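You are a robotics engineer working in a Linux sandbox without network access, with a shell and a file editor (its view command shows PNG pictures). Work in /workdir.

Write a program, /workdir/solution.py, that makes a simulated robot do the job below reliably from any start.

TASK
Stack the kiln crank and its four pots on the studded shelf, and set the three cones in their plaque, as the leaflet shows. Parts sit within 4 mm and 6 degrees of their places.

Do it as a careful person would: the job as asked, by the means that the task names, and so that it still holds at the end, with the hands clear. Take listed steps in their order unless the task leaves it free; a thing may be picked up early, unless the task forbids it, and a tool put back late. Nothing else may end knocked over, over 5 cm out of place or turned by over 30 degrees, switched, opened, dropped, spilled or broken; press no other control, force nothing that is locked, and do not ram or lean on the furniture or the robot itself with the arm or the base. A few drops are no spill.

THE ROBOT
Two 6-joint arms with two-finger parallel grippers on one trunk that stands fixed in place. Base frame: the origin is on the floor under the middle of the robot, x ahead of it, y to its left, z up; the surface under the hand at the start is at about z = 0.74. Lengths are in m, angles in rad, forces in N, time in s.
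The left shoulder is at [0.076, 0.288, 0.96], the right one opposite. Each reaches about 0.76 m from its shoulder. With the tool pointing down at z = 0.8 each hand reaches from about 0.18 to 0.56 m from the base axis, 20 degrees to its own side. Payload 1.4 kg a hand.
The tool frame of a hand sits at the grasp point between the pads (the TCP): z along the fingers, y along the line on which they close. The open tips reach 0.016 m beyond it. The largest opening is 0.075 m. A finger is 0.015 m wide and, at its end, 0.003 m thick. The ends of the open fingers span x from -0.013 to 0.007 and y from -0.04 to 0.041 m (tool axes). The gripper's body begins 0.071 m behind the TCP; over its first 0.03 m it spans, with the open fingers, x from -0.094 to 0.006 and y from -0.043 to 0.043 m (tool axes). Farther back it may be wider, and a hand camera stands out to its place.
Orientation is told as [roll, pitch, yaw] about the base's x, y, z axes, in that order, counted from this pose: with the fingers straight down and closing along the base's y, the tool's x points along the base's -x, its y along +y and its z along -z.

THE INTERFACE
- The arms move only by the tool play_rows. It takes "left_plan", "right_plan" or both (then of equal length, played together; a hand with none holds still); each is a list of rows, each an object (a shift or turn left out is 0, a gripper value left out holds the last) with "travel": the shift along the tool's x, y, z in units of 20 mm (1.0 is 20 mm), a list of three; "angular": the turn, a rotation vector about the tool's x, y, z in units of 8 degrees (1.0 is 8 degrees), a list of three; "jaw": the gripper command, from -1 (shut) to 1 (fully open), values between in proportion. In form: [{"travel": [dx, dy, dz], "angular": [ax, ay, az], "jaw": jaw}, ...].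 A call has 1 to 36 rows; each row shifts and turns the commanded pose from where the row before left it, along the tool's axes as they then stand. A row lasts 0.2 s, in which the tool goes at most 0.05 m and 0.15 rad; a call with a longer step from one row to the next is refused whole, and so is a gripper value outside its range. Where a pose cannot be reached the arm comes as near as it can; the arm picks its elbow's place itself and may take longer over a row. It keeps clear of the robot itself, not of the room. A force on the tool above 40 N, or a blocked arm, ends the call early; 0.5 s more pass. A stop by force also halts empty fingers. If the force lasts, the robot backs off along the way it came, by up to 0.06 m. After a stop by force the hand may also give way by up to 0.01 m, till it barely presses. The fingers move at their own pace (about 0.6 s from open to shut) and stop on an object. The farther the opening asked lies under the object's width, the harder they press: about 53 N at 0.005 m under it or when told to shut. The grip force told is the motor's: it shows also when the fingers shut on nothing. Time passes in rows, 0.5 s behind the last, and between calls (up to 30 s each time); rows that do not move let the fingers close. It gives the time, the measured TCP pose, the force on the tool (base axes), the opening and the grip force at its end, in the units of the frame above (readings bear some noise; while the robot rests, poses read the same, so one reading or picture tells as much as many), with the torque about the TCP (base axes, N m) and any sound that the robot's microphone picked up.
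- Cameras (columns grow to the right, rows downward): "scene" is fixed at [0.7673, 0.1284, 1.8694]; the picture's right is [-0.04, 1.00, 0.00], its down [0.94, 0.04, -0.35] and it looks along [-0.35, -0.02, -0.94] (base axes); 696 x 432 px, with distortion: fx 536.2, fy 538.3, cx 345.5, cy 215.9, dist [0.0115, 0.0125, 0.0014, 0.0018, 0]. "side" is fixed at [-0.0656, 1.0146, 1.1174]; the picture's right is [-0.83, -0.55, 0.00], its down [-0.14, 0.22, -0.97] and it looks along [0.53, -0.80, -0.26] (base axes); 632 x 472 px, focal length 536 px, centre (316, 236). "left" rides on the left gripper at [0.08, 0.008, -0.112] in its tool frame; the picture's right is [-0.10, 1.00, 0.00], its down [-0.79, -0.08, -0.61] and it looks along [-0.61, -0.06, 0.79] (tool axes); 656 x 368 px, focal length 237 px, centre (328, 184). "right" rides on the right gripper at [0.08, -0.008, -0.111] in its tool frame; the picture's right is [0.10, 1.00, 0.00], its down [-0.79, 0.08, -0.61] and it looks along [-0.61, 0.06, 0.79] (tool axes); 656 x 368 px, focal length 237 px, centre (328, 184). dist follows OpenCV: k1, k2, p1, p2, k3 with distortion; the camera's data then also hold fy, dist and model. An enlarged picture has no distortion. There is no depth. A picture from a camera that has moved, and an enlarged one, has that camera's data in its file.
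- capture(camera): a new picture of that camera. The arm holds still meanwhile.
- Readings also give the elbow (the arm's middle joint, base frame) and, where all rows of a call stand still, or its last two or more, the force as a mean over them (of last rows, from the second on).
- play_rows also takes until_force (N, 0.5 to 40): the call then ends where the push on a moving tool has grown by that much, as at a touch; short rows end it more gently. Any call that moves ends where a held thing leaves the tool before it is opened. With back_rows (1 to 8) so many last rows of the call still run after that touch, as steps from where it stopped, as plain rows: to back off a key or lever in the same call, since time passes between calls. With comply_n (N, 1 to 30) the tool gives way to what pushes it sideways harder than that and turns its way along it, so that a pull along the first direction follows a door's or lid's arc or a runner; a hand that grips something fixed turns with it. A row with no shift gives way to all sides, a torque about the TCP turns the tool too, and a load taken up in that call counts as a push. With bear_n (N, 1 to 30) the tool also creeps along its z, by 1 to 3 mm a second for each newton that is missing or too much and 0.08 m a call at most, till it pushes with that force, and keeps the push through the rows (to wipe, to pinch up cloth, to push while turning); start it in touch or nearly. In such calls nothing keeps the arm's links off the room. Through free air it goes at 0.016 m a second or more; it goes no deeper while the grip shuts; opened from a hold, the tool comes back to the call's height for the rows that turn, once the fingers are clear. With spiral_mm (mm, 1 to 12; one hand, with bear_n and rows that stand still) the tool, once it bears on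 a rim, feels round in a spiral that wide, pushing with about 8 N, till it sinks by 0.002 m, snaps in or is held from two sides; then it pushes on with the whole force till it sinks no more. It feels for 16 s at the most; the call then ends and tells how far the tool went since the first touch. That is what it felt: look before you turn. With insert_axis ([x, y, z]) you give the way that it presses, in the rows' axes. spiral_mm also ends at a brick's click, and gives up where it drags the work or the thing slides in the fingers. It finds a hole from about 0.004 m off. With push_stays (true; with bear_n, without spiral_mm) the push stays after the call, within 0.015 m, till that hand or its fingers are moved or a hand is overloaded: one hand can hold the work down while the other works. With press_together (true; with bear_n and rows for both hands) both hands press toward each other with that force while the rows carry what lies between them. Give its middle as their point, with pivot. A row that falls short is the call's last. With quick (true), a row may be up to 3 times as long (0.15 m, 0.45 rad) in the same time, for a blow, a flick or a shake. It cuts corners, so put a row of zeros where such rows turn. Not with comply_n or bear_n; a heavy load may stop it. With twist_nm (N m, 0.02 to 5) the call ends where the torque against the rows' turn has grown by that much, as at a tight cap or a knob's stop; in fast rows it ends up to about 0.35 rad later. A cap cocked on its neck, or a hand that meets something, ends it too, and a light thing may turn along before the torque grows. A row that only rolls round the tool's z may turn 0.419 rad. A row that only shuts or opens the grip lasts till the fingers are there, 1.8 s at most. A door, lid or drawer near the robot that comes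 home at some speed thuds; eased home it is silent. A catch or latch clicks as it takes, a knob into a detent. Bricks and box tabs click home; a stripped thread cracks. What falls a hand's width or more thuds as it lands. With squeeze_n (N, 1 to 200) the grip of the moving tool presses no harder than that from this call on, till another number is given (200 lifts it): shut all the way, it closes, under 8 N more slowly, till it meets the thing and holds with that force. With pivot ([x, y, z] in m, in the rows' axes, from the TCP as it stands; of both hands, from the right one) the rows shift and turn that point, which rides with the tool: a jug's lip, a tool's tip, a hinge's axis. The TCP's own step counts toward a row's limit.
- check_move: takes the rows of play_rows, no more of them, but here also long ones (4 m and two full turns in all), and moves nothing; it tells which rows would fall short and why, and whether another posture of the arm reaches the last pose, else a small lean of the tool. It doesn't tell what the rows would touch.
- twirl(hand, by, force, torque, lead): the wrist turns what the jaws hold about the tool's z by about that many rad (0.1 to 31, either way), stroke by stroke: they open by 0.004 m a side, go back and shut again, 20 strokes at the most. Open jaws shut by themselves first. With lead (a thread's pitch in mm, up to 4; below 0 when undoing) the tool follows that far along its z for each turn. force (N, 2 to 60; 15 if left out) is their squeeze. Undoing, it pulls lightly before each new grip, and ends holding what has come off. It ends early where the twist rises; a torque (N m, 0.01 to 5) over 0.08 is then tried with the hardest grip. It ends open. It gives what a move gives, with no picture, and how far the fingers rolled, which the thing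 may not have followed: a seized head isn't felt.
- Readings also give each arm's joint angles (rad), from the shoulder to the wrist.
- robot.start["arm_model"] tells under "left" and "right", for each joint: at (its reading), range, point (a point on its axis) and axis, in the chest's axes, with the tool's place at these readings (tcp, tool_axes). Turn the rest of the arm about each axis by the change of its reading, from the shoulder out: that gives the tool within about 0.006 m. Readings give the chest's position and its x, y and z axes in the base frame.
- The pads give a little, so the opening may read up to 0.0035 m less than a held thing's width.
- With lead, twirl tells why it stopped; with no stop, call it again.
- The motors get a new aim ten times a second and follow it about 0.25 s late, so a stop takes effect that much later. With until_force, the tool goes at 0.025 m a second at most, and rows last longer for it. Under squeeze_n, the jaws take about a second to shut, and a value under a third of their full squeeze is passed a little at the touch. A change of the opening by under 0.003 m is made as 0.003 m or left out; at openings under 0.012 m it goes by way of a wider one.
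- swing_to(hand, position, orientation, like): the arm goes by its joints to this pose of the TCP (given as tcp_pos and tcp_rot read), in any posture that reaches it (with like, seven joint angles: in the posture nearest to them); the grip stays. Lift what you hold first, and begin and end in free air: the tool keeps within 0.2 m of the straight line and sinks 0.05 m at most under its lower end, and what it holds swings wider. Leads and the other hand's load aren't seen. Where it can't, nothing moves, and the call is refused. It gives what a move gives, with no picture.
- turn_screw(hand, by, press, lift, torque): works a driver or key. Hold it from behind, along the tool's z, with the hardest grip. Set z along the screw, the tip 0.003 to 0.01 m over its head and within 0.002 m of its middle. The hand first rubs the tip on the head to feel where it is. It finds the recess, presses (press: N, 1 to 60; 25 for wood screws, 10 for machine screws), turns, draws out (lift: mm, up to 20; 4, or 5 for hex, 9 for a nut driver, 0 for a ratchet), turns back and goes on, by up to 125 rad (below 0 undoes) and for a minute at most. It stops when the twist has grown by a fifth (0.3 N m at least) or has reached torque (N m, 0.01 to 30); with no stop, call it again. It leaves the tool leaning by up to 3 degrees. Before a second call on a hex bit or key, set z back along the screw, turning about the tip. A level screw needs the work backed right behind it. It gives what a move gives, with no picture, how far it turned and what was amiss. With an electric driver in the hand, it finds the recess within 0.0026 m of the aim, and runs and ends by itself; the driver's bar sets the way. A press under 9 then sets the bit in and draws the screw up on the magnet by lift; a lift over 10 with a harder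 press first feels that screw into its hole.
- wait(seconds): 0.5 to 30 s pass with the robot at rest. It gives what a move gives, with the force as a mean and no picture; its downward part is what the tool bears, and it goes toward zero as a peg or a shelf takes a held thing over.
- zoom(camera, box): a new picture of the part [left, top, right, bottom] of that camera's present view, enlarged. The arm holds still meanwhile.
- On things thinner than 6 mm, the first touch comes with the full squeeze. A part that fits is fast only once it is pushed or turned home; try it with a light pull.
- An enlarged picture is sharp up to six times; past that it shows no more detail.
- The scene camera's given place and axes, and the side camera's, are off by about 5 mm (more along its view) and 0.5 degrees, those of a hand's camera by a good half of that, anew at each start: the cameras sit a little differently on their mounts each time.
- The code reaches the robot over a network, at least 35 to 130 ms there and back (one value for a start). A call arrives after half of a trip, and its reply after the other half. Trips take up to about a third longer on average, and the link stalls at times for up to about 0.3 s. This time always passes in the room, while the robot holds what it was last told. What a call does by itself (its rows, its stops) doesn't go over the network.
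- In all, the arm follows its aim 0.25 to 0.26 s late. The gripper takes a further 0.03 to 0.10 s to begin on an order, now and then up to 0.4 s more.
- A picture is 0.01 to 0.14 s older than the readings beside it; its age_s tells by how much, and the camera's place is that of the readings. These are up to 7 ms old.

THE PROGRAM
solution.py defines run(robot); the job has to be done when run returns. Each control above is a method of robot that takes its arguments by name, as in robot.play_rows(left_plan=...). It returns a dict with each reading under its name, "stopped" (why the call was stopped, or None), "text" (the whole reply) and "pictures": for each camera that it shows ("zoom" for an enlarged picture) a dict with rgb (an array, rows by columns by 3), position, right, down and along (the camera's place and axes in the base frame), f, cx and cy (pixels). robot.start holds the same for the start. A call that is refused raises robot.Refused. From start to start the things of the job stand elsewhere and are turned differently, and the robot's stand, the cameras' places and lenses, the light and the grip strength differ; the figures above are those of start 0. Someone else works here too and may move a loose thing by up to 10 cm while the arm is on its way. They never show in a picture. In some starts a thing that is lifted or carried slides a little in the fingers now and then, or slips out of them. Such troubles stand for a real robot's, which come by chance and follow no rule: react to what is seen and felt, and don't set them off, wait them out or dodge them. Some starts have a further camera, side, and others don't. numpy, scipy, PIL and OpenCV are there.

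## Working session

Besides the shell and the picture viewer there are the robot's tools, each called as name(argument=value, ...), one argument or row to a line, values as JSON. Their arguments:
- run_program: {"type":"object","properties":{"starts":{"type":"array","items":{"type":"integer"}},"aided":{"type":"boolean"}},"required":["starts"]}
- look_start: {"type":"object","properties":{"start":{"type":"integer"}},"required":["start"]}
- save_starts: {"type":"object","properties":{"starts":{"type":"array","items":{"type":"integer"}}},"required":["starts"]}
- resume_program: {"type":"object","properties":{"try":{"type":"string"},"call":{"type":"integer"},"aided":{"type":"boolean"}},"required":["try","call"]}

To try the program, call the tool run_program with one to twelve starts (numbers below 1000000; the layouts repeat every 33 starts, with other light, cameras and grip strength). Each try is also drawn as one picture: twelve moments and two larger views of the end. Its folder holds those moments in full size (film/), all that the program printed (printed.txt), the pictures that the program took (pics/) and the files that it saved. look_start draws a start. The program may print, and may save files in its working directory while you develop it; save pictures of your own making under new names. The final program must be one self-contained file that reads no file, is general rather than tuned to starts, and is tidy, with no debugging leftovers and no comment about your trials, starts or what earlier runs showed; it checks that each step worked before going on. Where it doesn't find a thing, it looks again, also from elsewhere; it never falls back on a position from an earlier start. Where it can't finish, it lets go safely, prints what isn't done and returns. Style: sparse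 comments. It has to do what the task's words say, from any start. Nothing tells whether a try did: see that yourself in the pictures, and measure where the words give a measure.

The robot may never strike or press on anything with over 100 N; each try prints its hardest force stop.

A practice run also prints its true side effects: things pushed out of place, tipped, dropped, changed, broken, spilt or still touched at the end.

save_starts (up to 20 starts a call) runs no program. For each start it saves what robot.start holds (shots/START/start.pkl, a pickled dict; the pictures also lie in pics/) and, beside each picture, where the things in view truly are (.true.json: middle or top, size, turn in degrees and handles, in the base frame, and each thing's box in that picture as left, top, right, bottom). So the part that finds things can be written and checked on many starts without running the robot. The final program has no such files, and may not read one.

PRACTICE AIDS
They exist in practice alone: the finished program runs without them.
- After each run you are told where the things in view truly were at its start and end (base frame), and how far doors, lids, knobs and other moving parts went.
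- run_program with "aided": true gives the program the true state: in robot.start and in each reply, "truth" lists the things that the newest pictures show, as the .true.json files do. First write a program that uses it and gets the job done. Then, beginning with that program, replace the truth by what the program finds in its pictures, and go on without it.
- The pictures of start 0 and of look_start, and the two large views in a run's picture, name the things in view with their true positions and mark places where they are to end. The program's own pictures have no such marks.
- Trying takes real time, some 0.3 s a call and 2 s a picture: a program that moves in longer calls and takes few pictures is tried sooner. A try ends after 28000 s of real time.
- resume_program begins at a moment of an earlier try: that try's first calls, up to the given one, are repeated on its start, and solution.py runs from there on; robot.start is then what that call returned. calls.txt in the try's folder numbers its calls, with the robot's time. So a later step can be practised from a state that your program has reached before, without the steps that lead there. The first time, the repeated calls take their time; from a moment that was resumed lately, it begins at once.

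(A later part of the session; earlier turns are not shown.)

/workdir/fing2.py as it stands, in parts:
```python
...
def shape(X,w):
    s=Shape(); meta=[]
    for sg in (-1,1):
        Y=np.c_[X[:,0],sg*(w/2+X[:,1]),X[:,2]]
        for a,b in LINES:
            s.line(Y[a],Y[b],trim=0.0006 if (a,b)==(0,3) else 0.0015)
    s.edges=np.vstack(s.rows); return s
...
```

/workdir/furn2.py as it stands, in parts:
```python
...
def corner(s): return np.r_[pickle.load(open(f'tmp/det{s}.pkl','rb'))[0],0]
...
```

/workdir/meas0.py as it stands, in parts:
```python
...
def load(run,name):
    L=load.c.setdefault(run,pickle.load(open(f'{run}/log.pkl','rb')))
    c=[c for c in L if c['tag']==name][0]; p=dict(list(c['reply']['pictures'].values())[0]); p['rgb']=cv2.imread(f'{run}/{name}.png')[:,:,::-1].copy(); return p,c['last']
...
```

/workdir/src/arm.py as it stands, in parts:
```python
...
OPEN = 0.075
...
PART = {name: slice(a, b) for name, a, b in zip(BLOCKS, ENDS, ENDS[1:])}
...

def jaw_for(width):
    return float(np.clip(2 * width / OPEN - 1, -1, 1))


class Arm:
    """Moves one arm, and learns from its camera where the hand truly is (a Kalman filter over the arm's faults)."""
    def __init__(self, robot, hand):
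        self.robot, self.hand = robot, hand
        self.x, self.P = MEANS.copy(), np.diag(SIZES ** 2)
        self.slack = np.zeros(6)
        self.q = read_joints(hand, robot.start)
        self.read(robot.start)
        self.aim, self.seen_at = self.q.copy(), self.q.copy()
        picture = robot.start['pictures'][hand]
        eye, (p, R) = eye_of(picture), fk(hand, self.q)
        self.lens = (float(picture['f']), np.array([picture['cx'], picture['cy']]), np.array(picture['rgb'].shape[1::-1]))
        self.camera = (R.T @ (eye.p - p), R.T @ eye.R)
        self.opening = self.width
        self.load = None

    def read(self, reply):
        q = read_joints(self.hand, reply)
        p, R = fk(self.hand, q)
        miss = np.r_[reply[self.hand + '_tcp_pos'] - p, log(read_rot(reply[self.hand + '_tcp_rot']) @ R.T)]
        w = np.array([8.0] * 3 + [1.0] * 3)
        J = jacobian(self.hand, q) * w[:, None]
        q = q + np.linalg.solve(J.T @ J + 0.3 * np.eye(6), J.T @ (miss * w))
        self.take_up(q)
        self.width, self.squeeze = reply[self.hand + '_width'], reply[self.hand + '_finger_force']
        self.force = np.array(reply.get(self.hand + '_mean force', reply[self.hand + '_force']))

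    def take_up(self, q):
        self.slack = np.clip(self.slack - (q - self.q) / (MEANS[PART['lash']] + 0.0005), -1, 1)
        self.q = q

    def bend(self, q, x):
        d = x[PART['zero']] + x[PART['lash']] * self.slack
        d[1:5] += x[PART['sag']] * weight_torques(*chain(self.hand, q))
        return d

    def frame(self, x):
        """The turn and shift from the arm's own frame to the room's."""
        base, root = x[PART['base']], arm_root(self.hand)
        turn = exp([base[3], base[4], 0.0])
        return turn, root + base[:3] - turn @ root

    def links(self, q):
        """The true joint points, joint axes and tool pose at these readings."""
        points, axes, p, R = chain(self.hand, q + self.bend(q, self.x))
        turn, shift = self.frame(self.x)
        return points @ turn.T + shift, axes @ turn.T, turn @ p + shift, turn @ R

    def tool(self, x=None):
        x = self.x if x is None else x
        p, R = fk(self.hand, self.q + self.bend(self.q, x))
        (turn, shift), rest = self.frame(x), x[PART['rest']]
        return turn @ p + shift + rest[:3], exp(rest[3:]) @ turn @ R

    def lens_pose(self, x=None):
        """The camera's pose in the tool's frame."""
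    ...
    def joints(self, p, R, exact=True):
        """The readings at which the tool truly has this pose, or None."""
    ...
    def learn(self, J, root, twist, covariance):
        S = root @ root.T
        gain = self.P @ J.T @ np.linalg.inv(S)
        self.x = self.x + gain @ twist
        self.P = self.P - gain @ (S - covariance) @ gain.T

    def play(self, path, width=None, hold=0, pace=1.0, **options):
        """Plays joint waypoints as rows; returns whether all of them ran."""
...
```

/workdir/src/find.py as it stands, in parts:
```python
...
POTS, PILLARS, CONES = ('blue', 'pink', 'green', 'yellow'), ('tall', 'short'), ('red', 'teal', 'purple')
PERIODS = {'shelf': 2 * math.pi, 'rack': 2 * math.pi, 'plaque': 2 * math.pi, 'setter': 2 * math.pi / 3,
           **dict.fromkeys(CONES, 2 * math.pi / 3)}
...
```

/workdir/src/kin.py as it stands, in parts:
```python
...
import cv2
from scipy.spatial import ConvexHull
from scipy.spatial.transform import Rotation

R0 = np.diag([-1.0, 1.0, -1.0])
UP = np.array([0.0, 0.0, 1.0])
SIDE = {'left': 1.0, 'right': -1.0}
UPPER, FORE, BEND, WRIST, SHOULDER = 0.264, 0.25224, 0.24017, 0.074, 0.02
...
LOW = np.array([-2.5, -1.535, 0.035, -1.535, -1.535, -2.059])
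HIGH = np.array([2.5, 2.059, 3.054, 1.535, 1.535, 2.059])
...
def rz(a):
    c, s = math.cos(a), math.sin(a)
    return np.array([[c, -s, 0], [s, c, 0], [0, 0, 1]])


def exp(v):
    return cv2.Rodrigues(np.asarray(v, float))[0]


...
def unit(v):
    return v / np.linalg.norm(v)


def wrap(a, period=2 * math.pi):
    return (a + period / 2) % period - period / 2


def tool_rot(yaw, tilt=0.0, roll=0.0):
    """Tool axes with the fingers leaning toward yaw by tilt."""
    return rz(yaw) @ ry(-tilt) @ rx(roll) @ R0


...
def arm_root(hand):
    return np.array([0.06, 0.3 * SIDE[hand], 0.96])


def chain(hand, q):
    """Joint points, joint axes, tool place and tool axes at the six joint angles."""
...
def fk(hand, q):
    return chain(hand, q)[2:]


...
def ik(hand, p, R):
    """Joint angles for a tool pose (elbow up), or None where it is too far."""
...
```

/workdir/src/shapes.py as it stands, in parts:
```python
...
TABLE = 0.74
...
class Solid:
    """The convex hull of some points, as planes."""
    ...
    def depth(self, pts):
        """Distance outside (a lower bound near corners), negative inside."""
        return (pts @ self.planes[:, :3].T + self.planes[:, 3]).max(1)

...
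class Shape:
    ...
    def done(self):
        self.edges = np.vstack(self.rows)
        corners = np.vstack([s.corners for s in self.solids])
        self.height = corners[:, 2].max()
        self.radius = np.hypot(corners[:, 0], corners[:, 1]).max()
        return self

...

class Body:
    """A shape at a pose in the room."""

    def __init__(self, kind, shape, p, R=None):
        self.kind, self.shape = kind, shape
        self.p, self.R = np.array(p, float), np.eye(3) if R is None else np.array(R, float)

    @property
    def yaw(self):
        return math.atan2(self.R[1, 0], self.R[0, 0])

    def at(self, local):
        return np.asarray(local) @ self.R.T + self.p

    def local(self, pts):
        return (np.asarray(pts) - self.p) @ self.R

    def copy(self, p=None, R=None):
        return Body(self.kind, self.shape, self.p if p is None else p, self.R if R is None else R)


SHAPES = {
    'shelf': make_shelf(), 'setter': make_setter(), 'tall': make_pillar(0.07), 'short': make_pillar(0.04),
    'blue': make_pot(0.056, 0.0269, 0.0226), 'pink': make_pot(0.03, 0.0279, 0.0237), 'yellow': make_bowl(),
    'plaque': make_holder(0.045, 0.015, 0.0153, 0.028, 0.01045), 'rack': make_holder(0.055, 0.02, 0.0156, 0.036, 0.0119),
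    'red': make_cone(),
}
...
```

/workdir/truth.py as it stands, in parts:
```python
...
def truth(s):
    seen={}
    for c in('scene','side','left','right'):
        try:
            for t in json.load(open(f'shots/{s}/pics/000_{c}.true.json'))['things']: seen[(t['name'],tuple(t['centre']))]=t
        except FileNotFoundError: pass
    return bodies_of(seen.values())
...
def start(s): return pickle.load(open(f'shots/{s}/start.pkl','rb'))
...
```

View /workdir/tmp/m1.png

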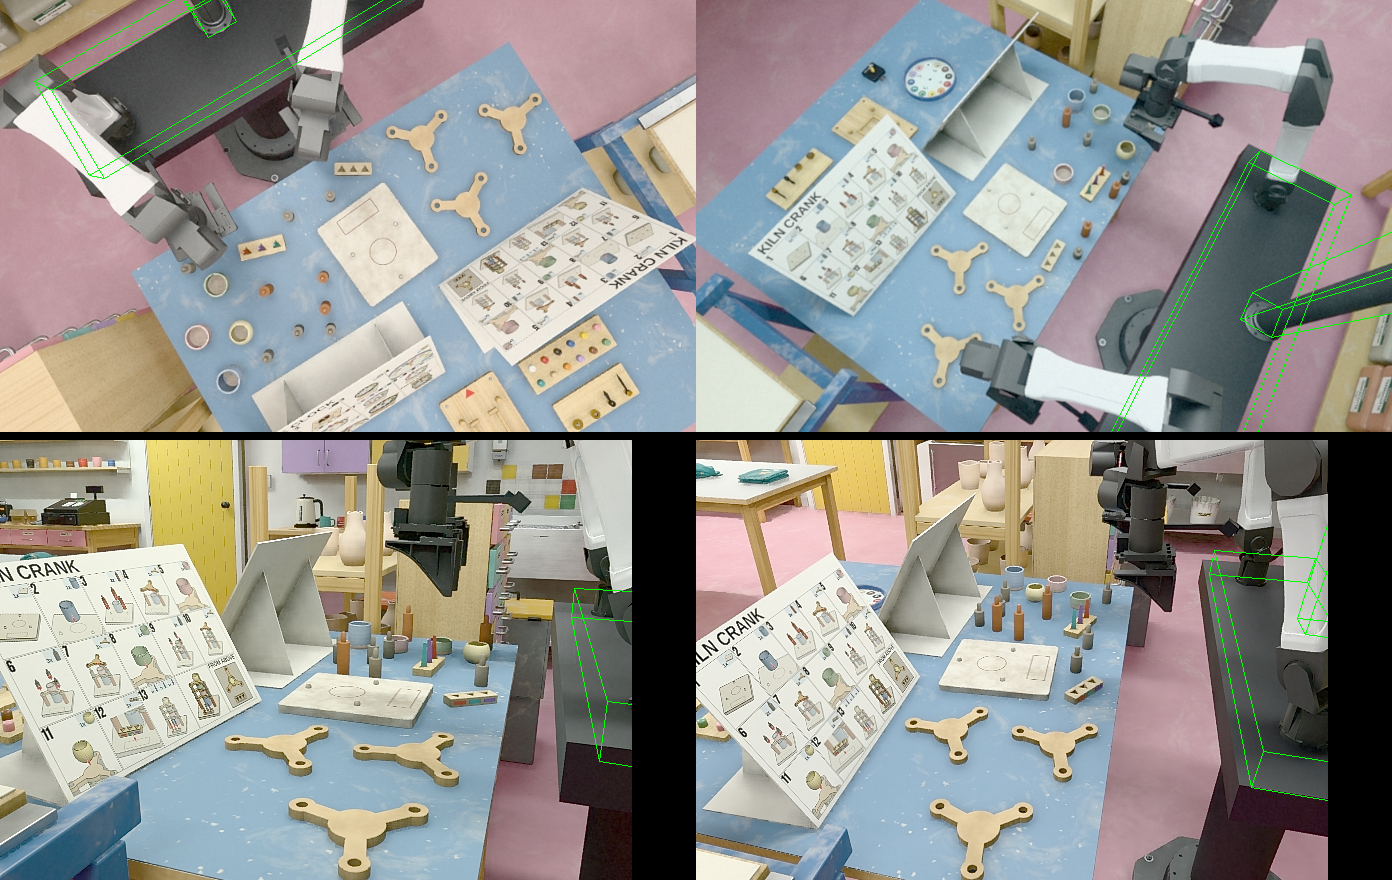

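```bash
cd /workdir
cat > src/room.py <<'E'
from find import *
from arm import *
import heapq

BENCH = np.array([0.42, 1.08])
NO_MARGIN = 0.03


def block(xs, ys, zs):
    return np.array([(x, y, z) for x in xs for y in ys for z in zs], float)


# What stands round the work, from the table's near right corner.
FURNITURE = [
    block((0.03, 0.4), (-0.8, -0.05), (0.3, 1.09)),
    block((0.35, 1.0), (-0.8, -0.035), (0.3, 1.2)),
    block((0.412, 0.7), (0.08, 0.57), (0.7, 1.035)),
    np.array([(x, y, z) for y in (0.52, 1.02) for x, z in ((0.375, 0.7), (0.55, 1.025), (0.8, 1.025), (0.8, 0.7))]),
    block((0.3, 1.0), (1.1, 1.8), (0.3, 0.92)),
]
TRUNK = [block((-0.15, 0.168), (-0.44, 0.44), (0.76, 0.866)), block((-0.08, 0.03), (-0.05, 0.05), (0.8, 1.8))]


def ball_cover(shape):
    """Small balls over a part, in its own frame."""
    pts = np.vstack([s.corners * [1, 1, k] + s.middle * UP * (1 - k) for s in shape.solids for k in (1, 0.33)])
    pts = np.vstack([pts, shape.edges[::20, :3]])
    pts = pts[np.unique(np.round(pts / [0.01, 0.01, 0.004]), axis=0, return_index=True)[1]]
    return np.c_[pts, np.full(len(pts), 0.001)]


class Room:
    """What is known of the table, and the ways of an arm through it."""

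    def __init__(self, corner):
        self.bodies = []
        self.furnish(corner)

    def furnish(self, corner):
        self.corner = np.array(corner)
        self.area = np.c_[self.corner, self.corner + BENCH]
        self.fixed = [Solid(f + np.r_[self.corner, 0]) for f in FURNITURE] + [Solid(f) for f in TRUNK]

    def all(self, *kinds):
        return [b for b in self.bodies if b.kind in kinds]

    def one(self, kind):
        return next(iter(self.all(kind)), None)

    def on_table(self, pts, border):
        return ((pts[..., :2] > self.area[:, 0] + border) & (pts[..., :2] < self.area[:, 1] - border)).all(-1)

    def gaps(self, balls, skip=(), other=None):
        """For sets of balls (set, ball, 4), the gap to each obstacle near by, as rows."""
        flat, rows = balls.reshape(-1, 4), []
        pts, radii = flat[:, :3], flat[:, 3]
        which = np.repeat(np.arange(len(balls)), balls.shape[1])
        low, high = (pts - radii[:, None]).T - NO_MARGIN, (pts + radii[:, None]).T + NO_MARGIN

        def near(a, b):
            found = np.flatnonzero(low[2] < b[2])
            for k in range(3):
                found = found[(low[k, found] < b[k]) & (high[k, found] > a[k])]
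            return found

        def add(found, gap):
            row = np.full(len(balls), NO_MARGIN)
            np.minimum.at(row, which[found], gap - radii[found])
            rows.append(row)

        for solid in self.fixed:
            found = near(solid.corners.min(0), solid.corners.max(0))
            add(found, solid.depth(pts[found]))
        for body in self.bodies:
            corners = body.at(body.shape.corners)
            found = near(corners.min(0), corners.max(0)) if body not in skip else ()
            if len(found):
                local = body.local(pts[found])
                add(found, np.min([s.depth(local) for s in body.shape.solids], 0))
        if other is not None:
            theirs = other.balls(other.q, OPEN)[1]
            theirs = theirs[theirs[:, 3] > 0.012]
            found = near(theirs[:, :3].min(0) - 0.08, theirs[:, :3].max(0) + 0.08)
            add(found, (cdist(pts[found], theirs[:, :3]) - theirs[:, 3]).min(1) - 0.025)
        return np.array(rows)

    def sweep_gaps(self, arm, path, width, other):
        """Tool places and least gaps along joint waypoints, with what the arm holds."""
        poses = [arm.balls(q, width, loaded=True) for q in path]
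        balls = np.array([b for _, b in poses])
        gap = self.gaps(balls, [arm.held], other).min(0)
        gap = np.minimum(gap, (balls[..., 2] - balls[..., 3]).min(1) - TABLE)
        return np.array([p for p, _ in poses]), np.minimum(gap, own_gap(arm.hand, balls))

    def route(self, arm, goal, other, margin=0.015):
        """Joint waypoints from where the arm stands to a goal, kept over the table when it carries something."""
        width = max(arm.width, arm.opening)
        nodes = [arm.q, goal] + arm.detours(arm.q) + arm.detours(goal) + arm.havens()
        at, gap = self.sweep_gaps(arm, nodes, width, other)
        ends = np.minimum(gap[:2], margin) - 0.002
        carried = arm.held is not None
        border = min(0.0, *((p[:2] - self.corner).min() - 0.01 for p in at[:2]))

        def length(i, j):
            high = max(at[i, 2], at[j, 2]) - max(at[0, 2], at[1, 2])
            return np.linalg.norm(at[i] - at[j]) + 0.1 * np.linalg.norm(nodes[i] - nodes[j]) + 0.03 + carried * max(high, 0)

        def free(i, j):
            n = 2 + int(max(np.linalg.norm(at[i] - at[j]) / 0.01, np.abs(nodes[i] - nodes[j]).max() / 0.05))
            pts, gaps = self.sweep_gaps(arm, np.linspace(nodes[i], nodes[j], n), width, other)
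            need = (ends + 0.2 * cdist(pts, at[:2])).min(1)
            return (gaps >= np.minimum(need, margin)).all() and (not carried or self.on_table(pts, border).all())

        usable = [0, 1] + [k for k in range(2, len(nodes)) if gap[k] > ends.min()]
        queue, done = [(0.0, 0.0, [0])], set()
        while queue:
            _, cost, way = heapq.heappop(queue)
            if way[-1] in done or (len(way) > 1 and not free(*way[-2:])):
                continue
            if way[-1] == 1:
                return [nodes[k] for k in way[1:]]
            done.add(way[-1])
            for k in set(usable) - done:
                step = cost + length(way[-1], k)
                heapq.heappush(queue, (step + (length(k, 1) if k != 1 else 0), step, way + [k]))
        return None
E
python - <<'E'
s=open('/workdir/src/kin.py').read()
s=s.replace("from scipy.spatial import ConvexHull\n","from scipy.spatial import ConvexHull\nfrom scipy.spatial.distance import cdist\n")
open('/workdir/src/kin.py','w').write(s)
s=open('/workdir/src/shapes.py').read()
s=s.replace("""        corners = np.vstack([s.corners for s in self.solids])
        self.height = corners[:, 2].max()
        self.radius = np.hypot(corners[:, 0], corners[:, 1]).max()
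""","""        self.corners = np.vstack([s.corners for s in self.solids])
        self.height = self.corners[:, 2].max()
        self.radius = np.hypot(*self.corners[:, :2].T).max()
""")
s=s.replace("class Body:",'''def ball_cover(shape):
    """Small balls over a part, in its own frame."""
    pts = np.vstack([s.corners * [1, 1, k] + s.middle * UP * (1 - k) for s in shape.solids for k in (1, 0.33)])
    pts = np.vstack([pts, shape.edges[::20, :3]])
    pts = pts[np.unique(np.round(pts / [0.01, 0.01, 0.004]), axis=0, return_index=True)[1]]
    return np.c_[pts, np.full(len(pts), 0.001)]


class Body:''')
s=s.replace("        self.radius = np.hypot(*self.corners[:, :2].T).max()\n","        self.radius = np.hypot(*self.corners[:, :2].T).max()\n        self.cover = ball_cover(self)\n")
open('/workdir/src/shapes.py','w').write(s)
s=open('/workdir/src/room.py').read()
i=s.index("def ball_cover"); j=s.index("class Room")
open('/workdir/src/room.py','w').write(s[:i]+s[j:])
s=open('/workdir/src/arm.py').read()
s=s.replace('''def jaw_for(width):''','''def finger_balls():
    """Balls over one finger: x, distance from its pad, z and radius."""
    rows = []
    for z, far, r in ((0.0148, -0.007, 0.0015), (0.01, -0.013, 0.002), (0.004, -0.017, 0.0025), (-0.004, -0.023, 0.003),
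                      (-0.012, -0.03, 0.0045), (-0.022, -0.039, 0.0065), (-0.034, -0.052, 0.009), (-0.047, -0.072, 0.013),
                      (-0.06, -0.097, 0.017)):
        first, last = 0.007 - r + 0.1 * r, far + r
        rows += [(x, r, z, r) for x in np.linspace(first, last, 2 + int((first - last) / (0.004 + 1.2 * r)))]
    return np.array(rows)


PADS = finger_balls()
PALM = np.array([(x, y, -0.08, 0.016) for x in np.linspace(-0.084, -0.004, 5) for y in (-0.032, 0, 0.032)]
                + [(-0.08, 0, -0.103, 0.024), (-0.044, 0, -0.11, 0.037), (-0.044, 0, -0.14, 0.037)])
STICK = np.array([(x, 0.1 * x, -0.121, 0.011) for x in (0.01, 0.028, 0.046, 0.062)] + [(0.086, 0.008, -0.119, 0.022)])
HAND_BALLS = 2 * len(PADS) + len(PALM) + len(STICK)


def own_gap(hand, balls):
    """The gap between the hand and its own arm's foot and upper arm, for sets of balls."""
    foot = np.broadcast_to(np.r_[arm_root(hand) - 0.05 * UP, 0.055], (len(balls), 1, 4))
    mine = np.concatenate([foot, balls[:, HAND_BALLS + 11:HAND_BALLS + 16]], 1)[:, None]
    outer = balls[:, [0, len(PADS), HAND_BALLS - 1, HAND_BALLS - 3], None]
    return (np.linalg.norm(outer[..., :3] - mine[..., :3], axis=-1) - outer[..., 3] - mine[..., 3]).min((1, 2))


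def within(q, margin):
    return q is not None and (q > LOW + margin).all() and (q < HIGH - margin).all()


def jaw_for(width):''')
s=s.replace("""        self.opening = self.width
        self.load = None
""","""        self.opening = self.width
        self.held = self.load = None
""")
s=s.replace("""        self.take_up(q)
        self.width,""","""        self.take_up(q)
        self.refresh()
        self.width,""")
s=s.replace('''    def links(self, q):
        """The true joint points, joint axes and tool pose at these readings."""
        points, axes, p, R = chain(self.hand, q + self.bend(q, self.x))
        turn, shift = self.frame(self.x)
        return points @ turn.T + shift, axes @ turn.T, turn @ p + shift, turn @ R
''','''    def refresh(self):
        self.bent, self.stand = self.bend(self.q, self.x), self.frame(self.x)

    def pose(self, q):
        """The tool's pose at other readings, with the arm bent as it is now."""
        (p, R), (turn, shift) = fk(self.hand, q + self.bent), self.stand
        return turn @ p + shift, turn @ R

    def balls(self, q, width, loaded=False):
        """The tool's place, and balls over the hand and the arm."""
        (_, shoulder, elbow, wrist, centre, _), axes, p, R = chain(self.hand, q + self.bent)
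        pad = PADS + [0, width / 2, 0, 0]
        hand = np.vstack([pad, pad * [1, -1, 1, 1], PALM, STICK * [1, SIDE[self.hand], 1, 1]])
        fore, upper = np.linspace(0, 1, 7)[:, None], np.linspace(0.2, 1, 5)[:, None]
        links = np.vstack([centre + np.outer([0, 0.045, 0.078], axes[4]), (centre + wrist) / 2,
                           wrist + fore * (elbow - wrist), elbow + upper * (shoulder - elbow)])
        balls = [np.c_[hand[:, :3] @ R.T + p, hand[:, 3]], np.c_[links, np.full(len(links), 0.045)]]
        if loaded and self.held is not None:
            cover = self.held.shape.cover
            balls.append(np.c_[(cover[:, :3] @ self.load[1].T + self.load[0]) @ R.T + p, cover[:, 3]])
        (turn, shift), balls = self.stand, np.vstack(balls)
        balls[:, :3] = balls[:, :3] @ turn.T + shift
        return turn @ p + shift, balls

    def detours(self, q):
        """Postures over and behind one."""
        p, R = self.pose(q)
        back = unit((arm_root(self.hand) - p) * [1, 1, 0])
        moves = ((0.03, 0), (0.07, 0), (0.12, 0), (0.19, 0), (0.02, 0.06), (0.07, 0.07), (0.14, 0.08), (0.04, 0.14))
        return [d for d in (self.joints(p + up * UP + r * back, R, False) for up, r in moves) if within(d, 0.03)]

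    def drawn_in(self, az, r, z, tilt):
        return self.joints(arm_root(self.hand) * [1, 1, 0] + rz(az) @ [r, 0, z], tool_rot(az, tilt), False)

    def havens(self):
        """Postures near the arm's foot, to pass through."""
        found = (self.drawn_in(az, *rest) for az in np.arange(-1.6, 1.7, 0.4)
                 for rest in ((0.3, 0.9, 0.2), (0.42, 0.9, 0.4), (0.24, 1.0, 0.2), (0.38, 1.04, 0.6), (0.3, 1.18, 0.8)))
        return [q for q in found if within(q, 0.03)]
''')
s=s.replace('''        turn, shift = self.frame(self.x)
        if exact:
            rest = self.x[PART['rest']]
            p, R = p - rest[:3], exp(-rest[3:]) @ R
        q = ik(self.hand, turn.T @ (p - shift), turn.T @ R)
        if q is None:
            return None
        q = q - self.x[PART['zero']]
        return q + self.x[PART['zero']] - self.bend(q, self.x) if exact else q
''','''        turn, shift = self.stand
        if exact:
            rest = self.x[PART['rest']]
            p, R = p - rest[:3], exp(-rest[3:]) @ R
        q = ik(self.hand, turn.T @ (p - shift), turn.T @ R)
        if q is None:
            return None
        return q - (self.bend(q - self.bent, self.x) if exact else self.bent)
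''')
s=s.replace("""        self.P = self.P - gain @ (S - covariance) @ gain.T
""","""        self.P = self.P - gain @ (S - covariance) @ gain.T
        self.refresh()
""")
open('/workdir/src/arm.py','w').write(s)
E
cat > src/plan.py <<'E'
from room import *

WIDTHS = {'blue': 0.0535, 'pink': 0.0555, 'green': 0.0555, 'yellow': 0.0555, 'tall': 0.0246, 'short': 0.0246,
          'setter': 0.022, 'plaque': 0.03, **dict.fromkeys(CONES, 0.0095)}
SQUEEZES = {'setter': 45, 'plaque': 30, **dict.fromkeys(POTS + PILLARS, 30), **dict.fromkeys(CONES, 20)}
TILTS = np.radians([-20, -10, 0, 10, 20, 28, 35, 41, 47, 53, 59, 65])
TIPS = np.array([[0.006, 0, 0.0163], [-0.007, 0, 0.0155], [-0.013, 0, 0.01]])


class Grasp:
    """The tool's pose in a part's frame, with the pad's point put on the part's point."""

    def __init__(self, kind, point, yaw, tilt, floor, cost=0.0, pad=(-0.002, 0, 0.004), width=None, room=0.018):
        self.R, self.point = tool_rot(yaw, tilt), np.array(point, float)
        self.p = self.point - self.R @ pad
        self.p[2] = max(self.p[2], floor - (TIPS @ self.R[2]).min())
        self.width, self.squeeze = width or WIDTHS[kind], SQUEEZES[kind]
        self.opening = min(self.width + room, OPEN)
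        self.cost = cost + 0.6 * (wrap(tilt) - 0.2) ** 2


def grasps_for(kind, tilts=TILTS):
    out = []
    for t in tilts:
        if kind in POTS:
            z = {'blue': 0.038, 'yellow': 0.0235}.get(kind, 0.017)
            out += [Grasp(kind, (0, 0, z), 0, t, 0.005, cost, room=room) for room, cost in ((0.02, 0), (0.011, 0.8))]
        elif kind in PILLARS:
            body = SHAPES[kind].height - 0.0204
            out += [Grasp(kind, (0, 0, body - 0.014), 0, t, 0.005, cost, room=room) for room, cost in ((0.02, 0), (0.011, 0.8))]
            out.append(Grasp(kind, (0, 0, body + 0.009), 0, t, body + 0.002, 2.5, (-0.001, 0, 0.009), 0.0108))
        elif kind == 'setter':
            out += [Grasp(kind, (0, 0.044, 0.006), yaw, t, 0.002, cost, (-0.002, 0, 0.011))
                    for yaw, cost in ((-math.pi / 2, 0), (math.pi / 2, 0.2))]
        elif kind == 'plaque':
            out += [Grasp(kind, (x, 0, 0.009), yaw, t, 0.0035, 15 * abs(x), (-0.002, 0, 0.009), room=0.013)
                    for yaw in (0, math.pi) for x in (-0.022, 0, 0.022)]
        else:
            out += [Grasp(kind, (0, -0.0015, z), yaw, t, 0.016, cost, room=0.012)
                    for yaw in (0, math.pi) for z, cost in ((0.032, 0), (0.042, 0.4))]
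    return out


GRASPS = {kind: grasps_for(kind) for kind in WIDTHS}


def spins_of(body):
    """Turns about a part's own axis that leave it looking the same."""
    return np.arange(0, 2 * math.pi - 0.01, PERIODS.get(body.kind, math.pi / 12))


class Stance:
    """One arm's pose at a part that stands somewhere, for one grasp."""

    def __init__(self, arm, grasp, body, spin):
        self.arm, self.grasp, self.spin = arm, grasp, spin
        self.p, self.R = self.tool_at(body)

    def tool_at(self, body):
        turned = body.R @ rz(self.spin)
        return body.p + turned @ self.grasp.p, turned @ self.grasp.R


def strain(q):
    """How awkward a posture is."""
    tight = np.maximum(0.3 - np.minimum(q - LOW, HIGH - q), 0) / 0.2
    return (tight ** 2).sum() + (max(0.9 - q[2] + BEND, 0) / 0.4) ** 2 + 0.5 * q[4] ** 2 + 0.12 * q[5] ** 2


def stances(room, arm, other, body, grasps, rise, spins=None, stand_in=None):
    """For each grasp the best stance at a part, from which the hand can also rise that far."""
    found, sets = [], []
    heights = np.linspace(0, rise, 2 + int(rise / 0.025))
    for grasp in grasps:
        for spin in spins_of(body) if spins is None else spins:
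            s = Stance(arm, grasp, body, spin)
            path = []
            for h in heights if abs(s.R[2, 1]) < 0.3 else ():
                q = arm.joints(s.p + h * UP, s.R, False)
                if not within(q, 0.05) or q[2] - BEND < 0.28:
                    break
                path.append(q)
            if len(path) == len(heights):
                s.cost = max(strain(q) for q in path)
                found.append(s)
                sets += [arm.balls(q, grasp.opening)[1] for q in path]
    if not found:
        return {}
    balls = np.array(sets)
    gaps = np.vstack([room.gaps(balls, [stand_in or body], other), own_gap(arm.hand, balls)])
    gaps = gaps.reshape(len(gaps), len(found), -1).min(2)
    low = (balls[..., 2] - balls[..., 3]).reshape(len(found), -1).min(1) - TABLE
    best = {}
    for s, gap, floor in zip(found, gaps.T, low):
        s.cost += ((np.maximum(0.012 - gap, 0) / 0.006) ** 2).sum()
        if gap.min() > 0.0012 and floor > 0.0005 and (s.grasp not in best or s.cost < best[s.grasp].cost):
            best[s.grasp] = s
    return best


class Move:
    """One carry of a part by one arm."""

    def __init__(self, body, take, give, goal):
        self.body, self.take, self.give, self.goal = body, take, give, goal
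        self.cost = take.cost + give.cost + take.grasp.cost


def best_move(body, takes, gives, goal):
    moves = [Move(body, takes[g], gives[g], goal) for g in takes if g in gives]
    return min(moves, key=lambda m: m.cost, default=None)
E
cat > maps.py <<'E'
# full offline maps: truth + detections (made-up places for what was hidden)
from truth import *
from plan import *
def full_map(s):
    c,D=pickle.load(open(f'tmp/det{s}.pkl','rb')); B=truth(s); sh=[b for b in B if b.kind=='shelf'][0]
    if s==18: c=np.array([0.332,-0.288])+0*c; c=np.array([0.182,-0.488])+np.round((sh.p[:2]-[0.266,0.538]-[0.182,-0.488])/0.05)*0.05
    rng=np.random.default_rng(s)
    for k,home in(('rack',(0.09,0.34)),('plaque',(0.06,0.55)),('yellow',(0.12,0.12))):
        d=[Body(kk,SHAPES[kk],p,R) for kk,p,R in D if kk==k]
        def ok(b):
            W=b.at(b.shape.cover[:,:3]); return all(min(so.depth(o.local(W)).min() for so in o.shape.solids)>0.008 for o in B) and (W[:,:2]>c+0.005).all()
        while not d or not ok(d[0]): d=[Body(k,SHAPES[k],np.r_[c+home+rng.normal(0,0.05,2),TABLE],rz(-1.57+rng.normal(0,0.2) if k=='rack' else rng.uniform(0,6.3)))]
        B+=d[:1]
    rack=[b for b in B if b.kind=='rack'][0]
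    B+=[Body(k,SHAPES[k],rack.at([x,0.002,0.005]),rack.R) for k,x in(('red',0.036),('purple',0),('teal',-0.036))]
    return c,B
E
python - <<'E'
import sys; sys.path.insert(0,'/workdir')
import os; os.chdir('/workdir')
from maps import *
import time
class Rb: start=start(0)
L,R=Arm(Rb,'left'),Arm(Rb,'right'); c,B=full_map(0); room=Room(c); room.bodies=B
print(len(L.balls(L.q,0.05)[1]),HAND_BALLS,{k:len(v.cover) for k,v in SHAPES.items()})
t=time.time(); S=stances(room,R,L,room.one('blue'),GRASPS['blue'],0.05); print(time.time()-t,len(S),[round(s.cost,2) for s in S.values()])
t=time.time(); S=stances(room,L,R,room.one('short'),GRASPS['short'],0.05); print(time.time()-t,len(S),[round(s.cost,2) for s in S.values()])
t=time.time(); print(room.route(R,R.drawn_in(-1.6,0.24,1.0,0.2),L),time.time()-t)
E
```

```text
113 97 {'shelf': 286, 'setter': 247, 'tall': 54, 'short': 49, 'blue': 66, 'pink': 70, 'yellow': 100, 'plaque': 70, 'rack': 102, 'red': 17, 'green': 70, 'teal': 17, 'purple': 17}
0.6826469898223877 20 [np.float64(1.84), np.float64(0.91), np.float64(1.02), np.float64(1.1), np.float64(1.86), np.float64(1.85), np.float64(0.0), np.float64(0.0), np.float64(0.0), np.float64(0.0), np.float64(0.0), np.float64(0.0), np.float64(0.04), np.float64(0.04), np.float64(0.16), np.float64(0.16), np.float64(0.19), np.float64(0.19), np.float64(0.74), np.float64(0.54)]
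1.4768974781036377 32 [np.float64(0.18), np.float64(0.01), np.float64(0.1), np.float64(0.02), np.float64(0.0), np.float64(0.0), np.float64(0.0), np.float64(0.0), np.float64(0.0), np.float64(0.0), np.float64(0.0), np.float64(0.0), np.float64(0.0), np.float64(0.0), np.float64(0.0), np.float64(0.0), np.float64(0.0), np.float64(0.0), np.float64(0.0), np.float64(0.0), np.float64(0.0), np.float64(0.0), np.float64(0.0), np.float64(0.04), np.float64(0.06), np.float64(0.06), np.float64(0.06), np.float64(0.2), np.float64(0.2), np.float64(0.23), np.float64(0.33), np.float64(0.55)]
[array([-0.3995, -0.219 ,  1.3289,  1.2229,  0.0004, -0.0003]), array([-1.5995, -0.1248,  1.7187,  1.3389,  0.0004, -0.0003]), array([-1.5995, -0.1417,  1.8536,  1.2208,  0.0004, -0.0003])] 2.3862557411193848
```

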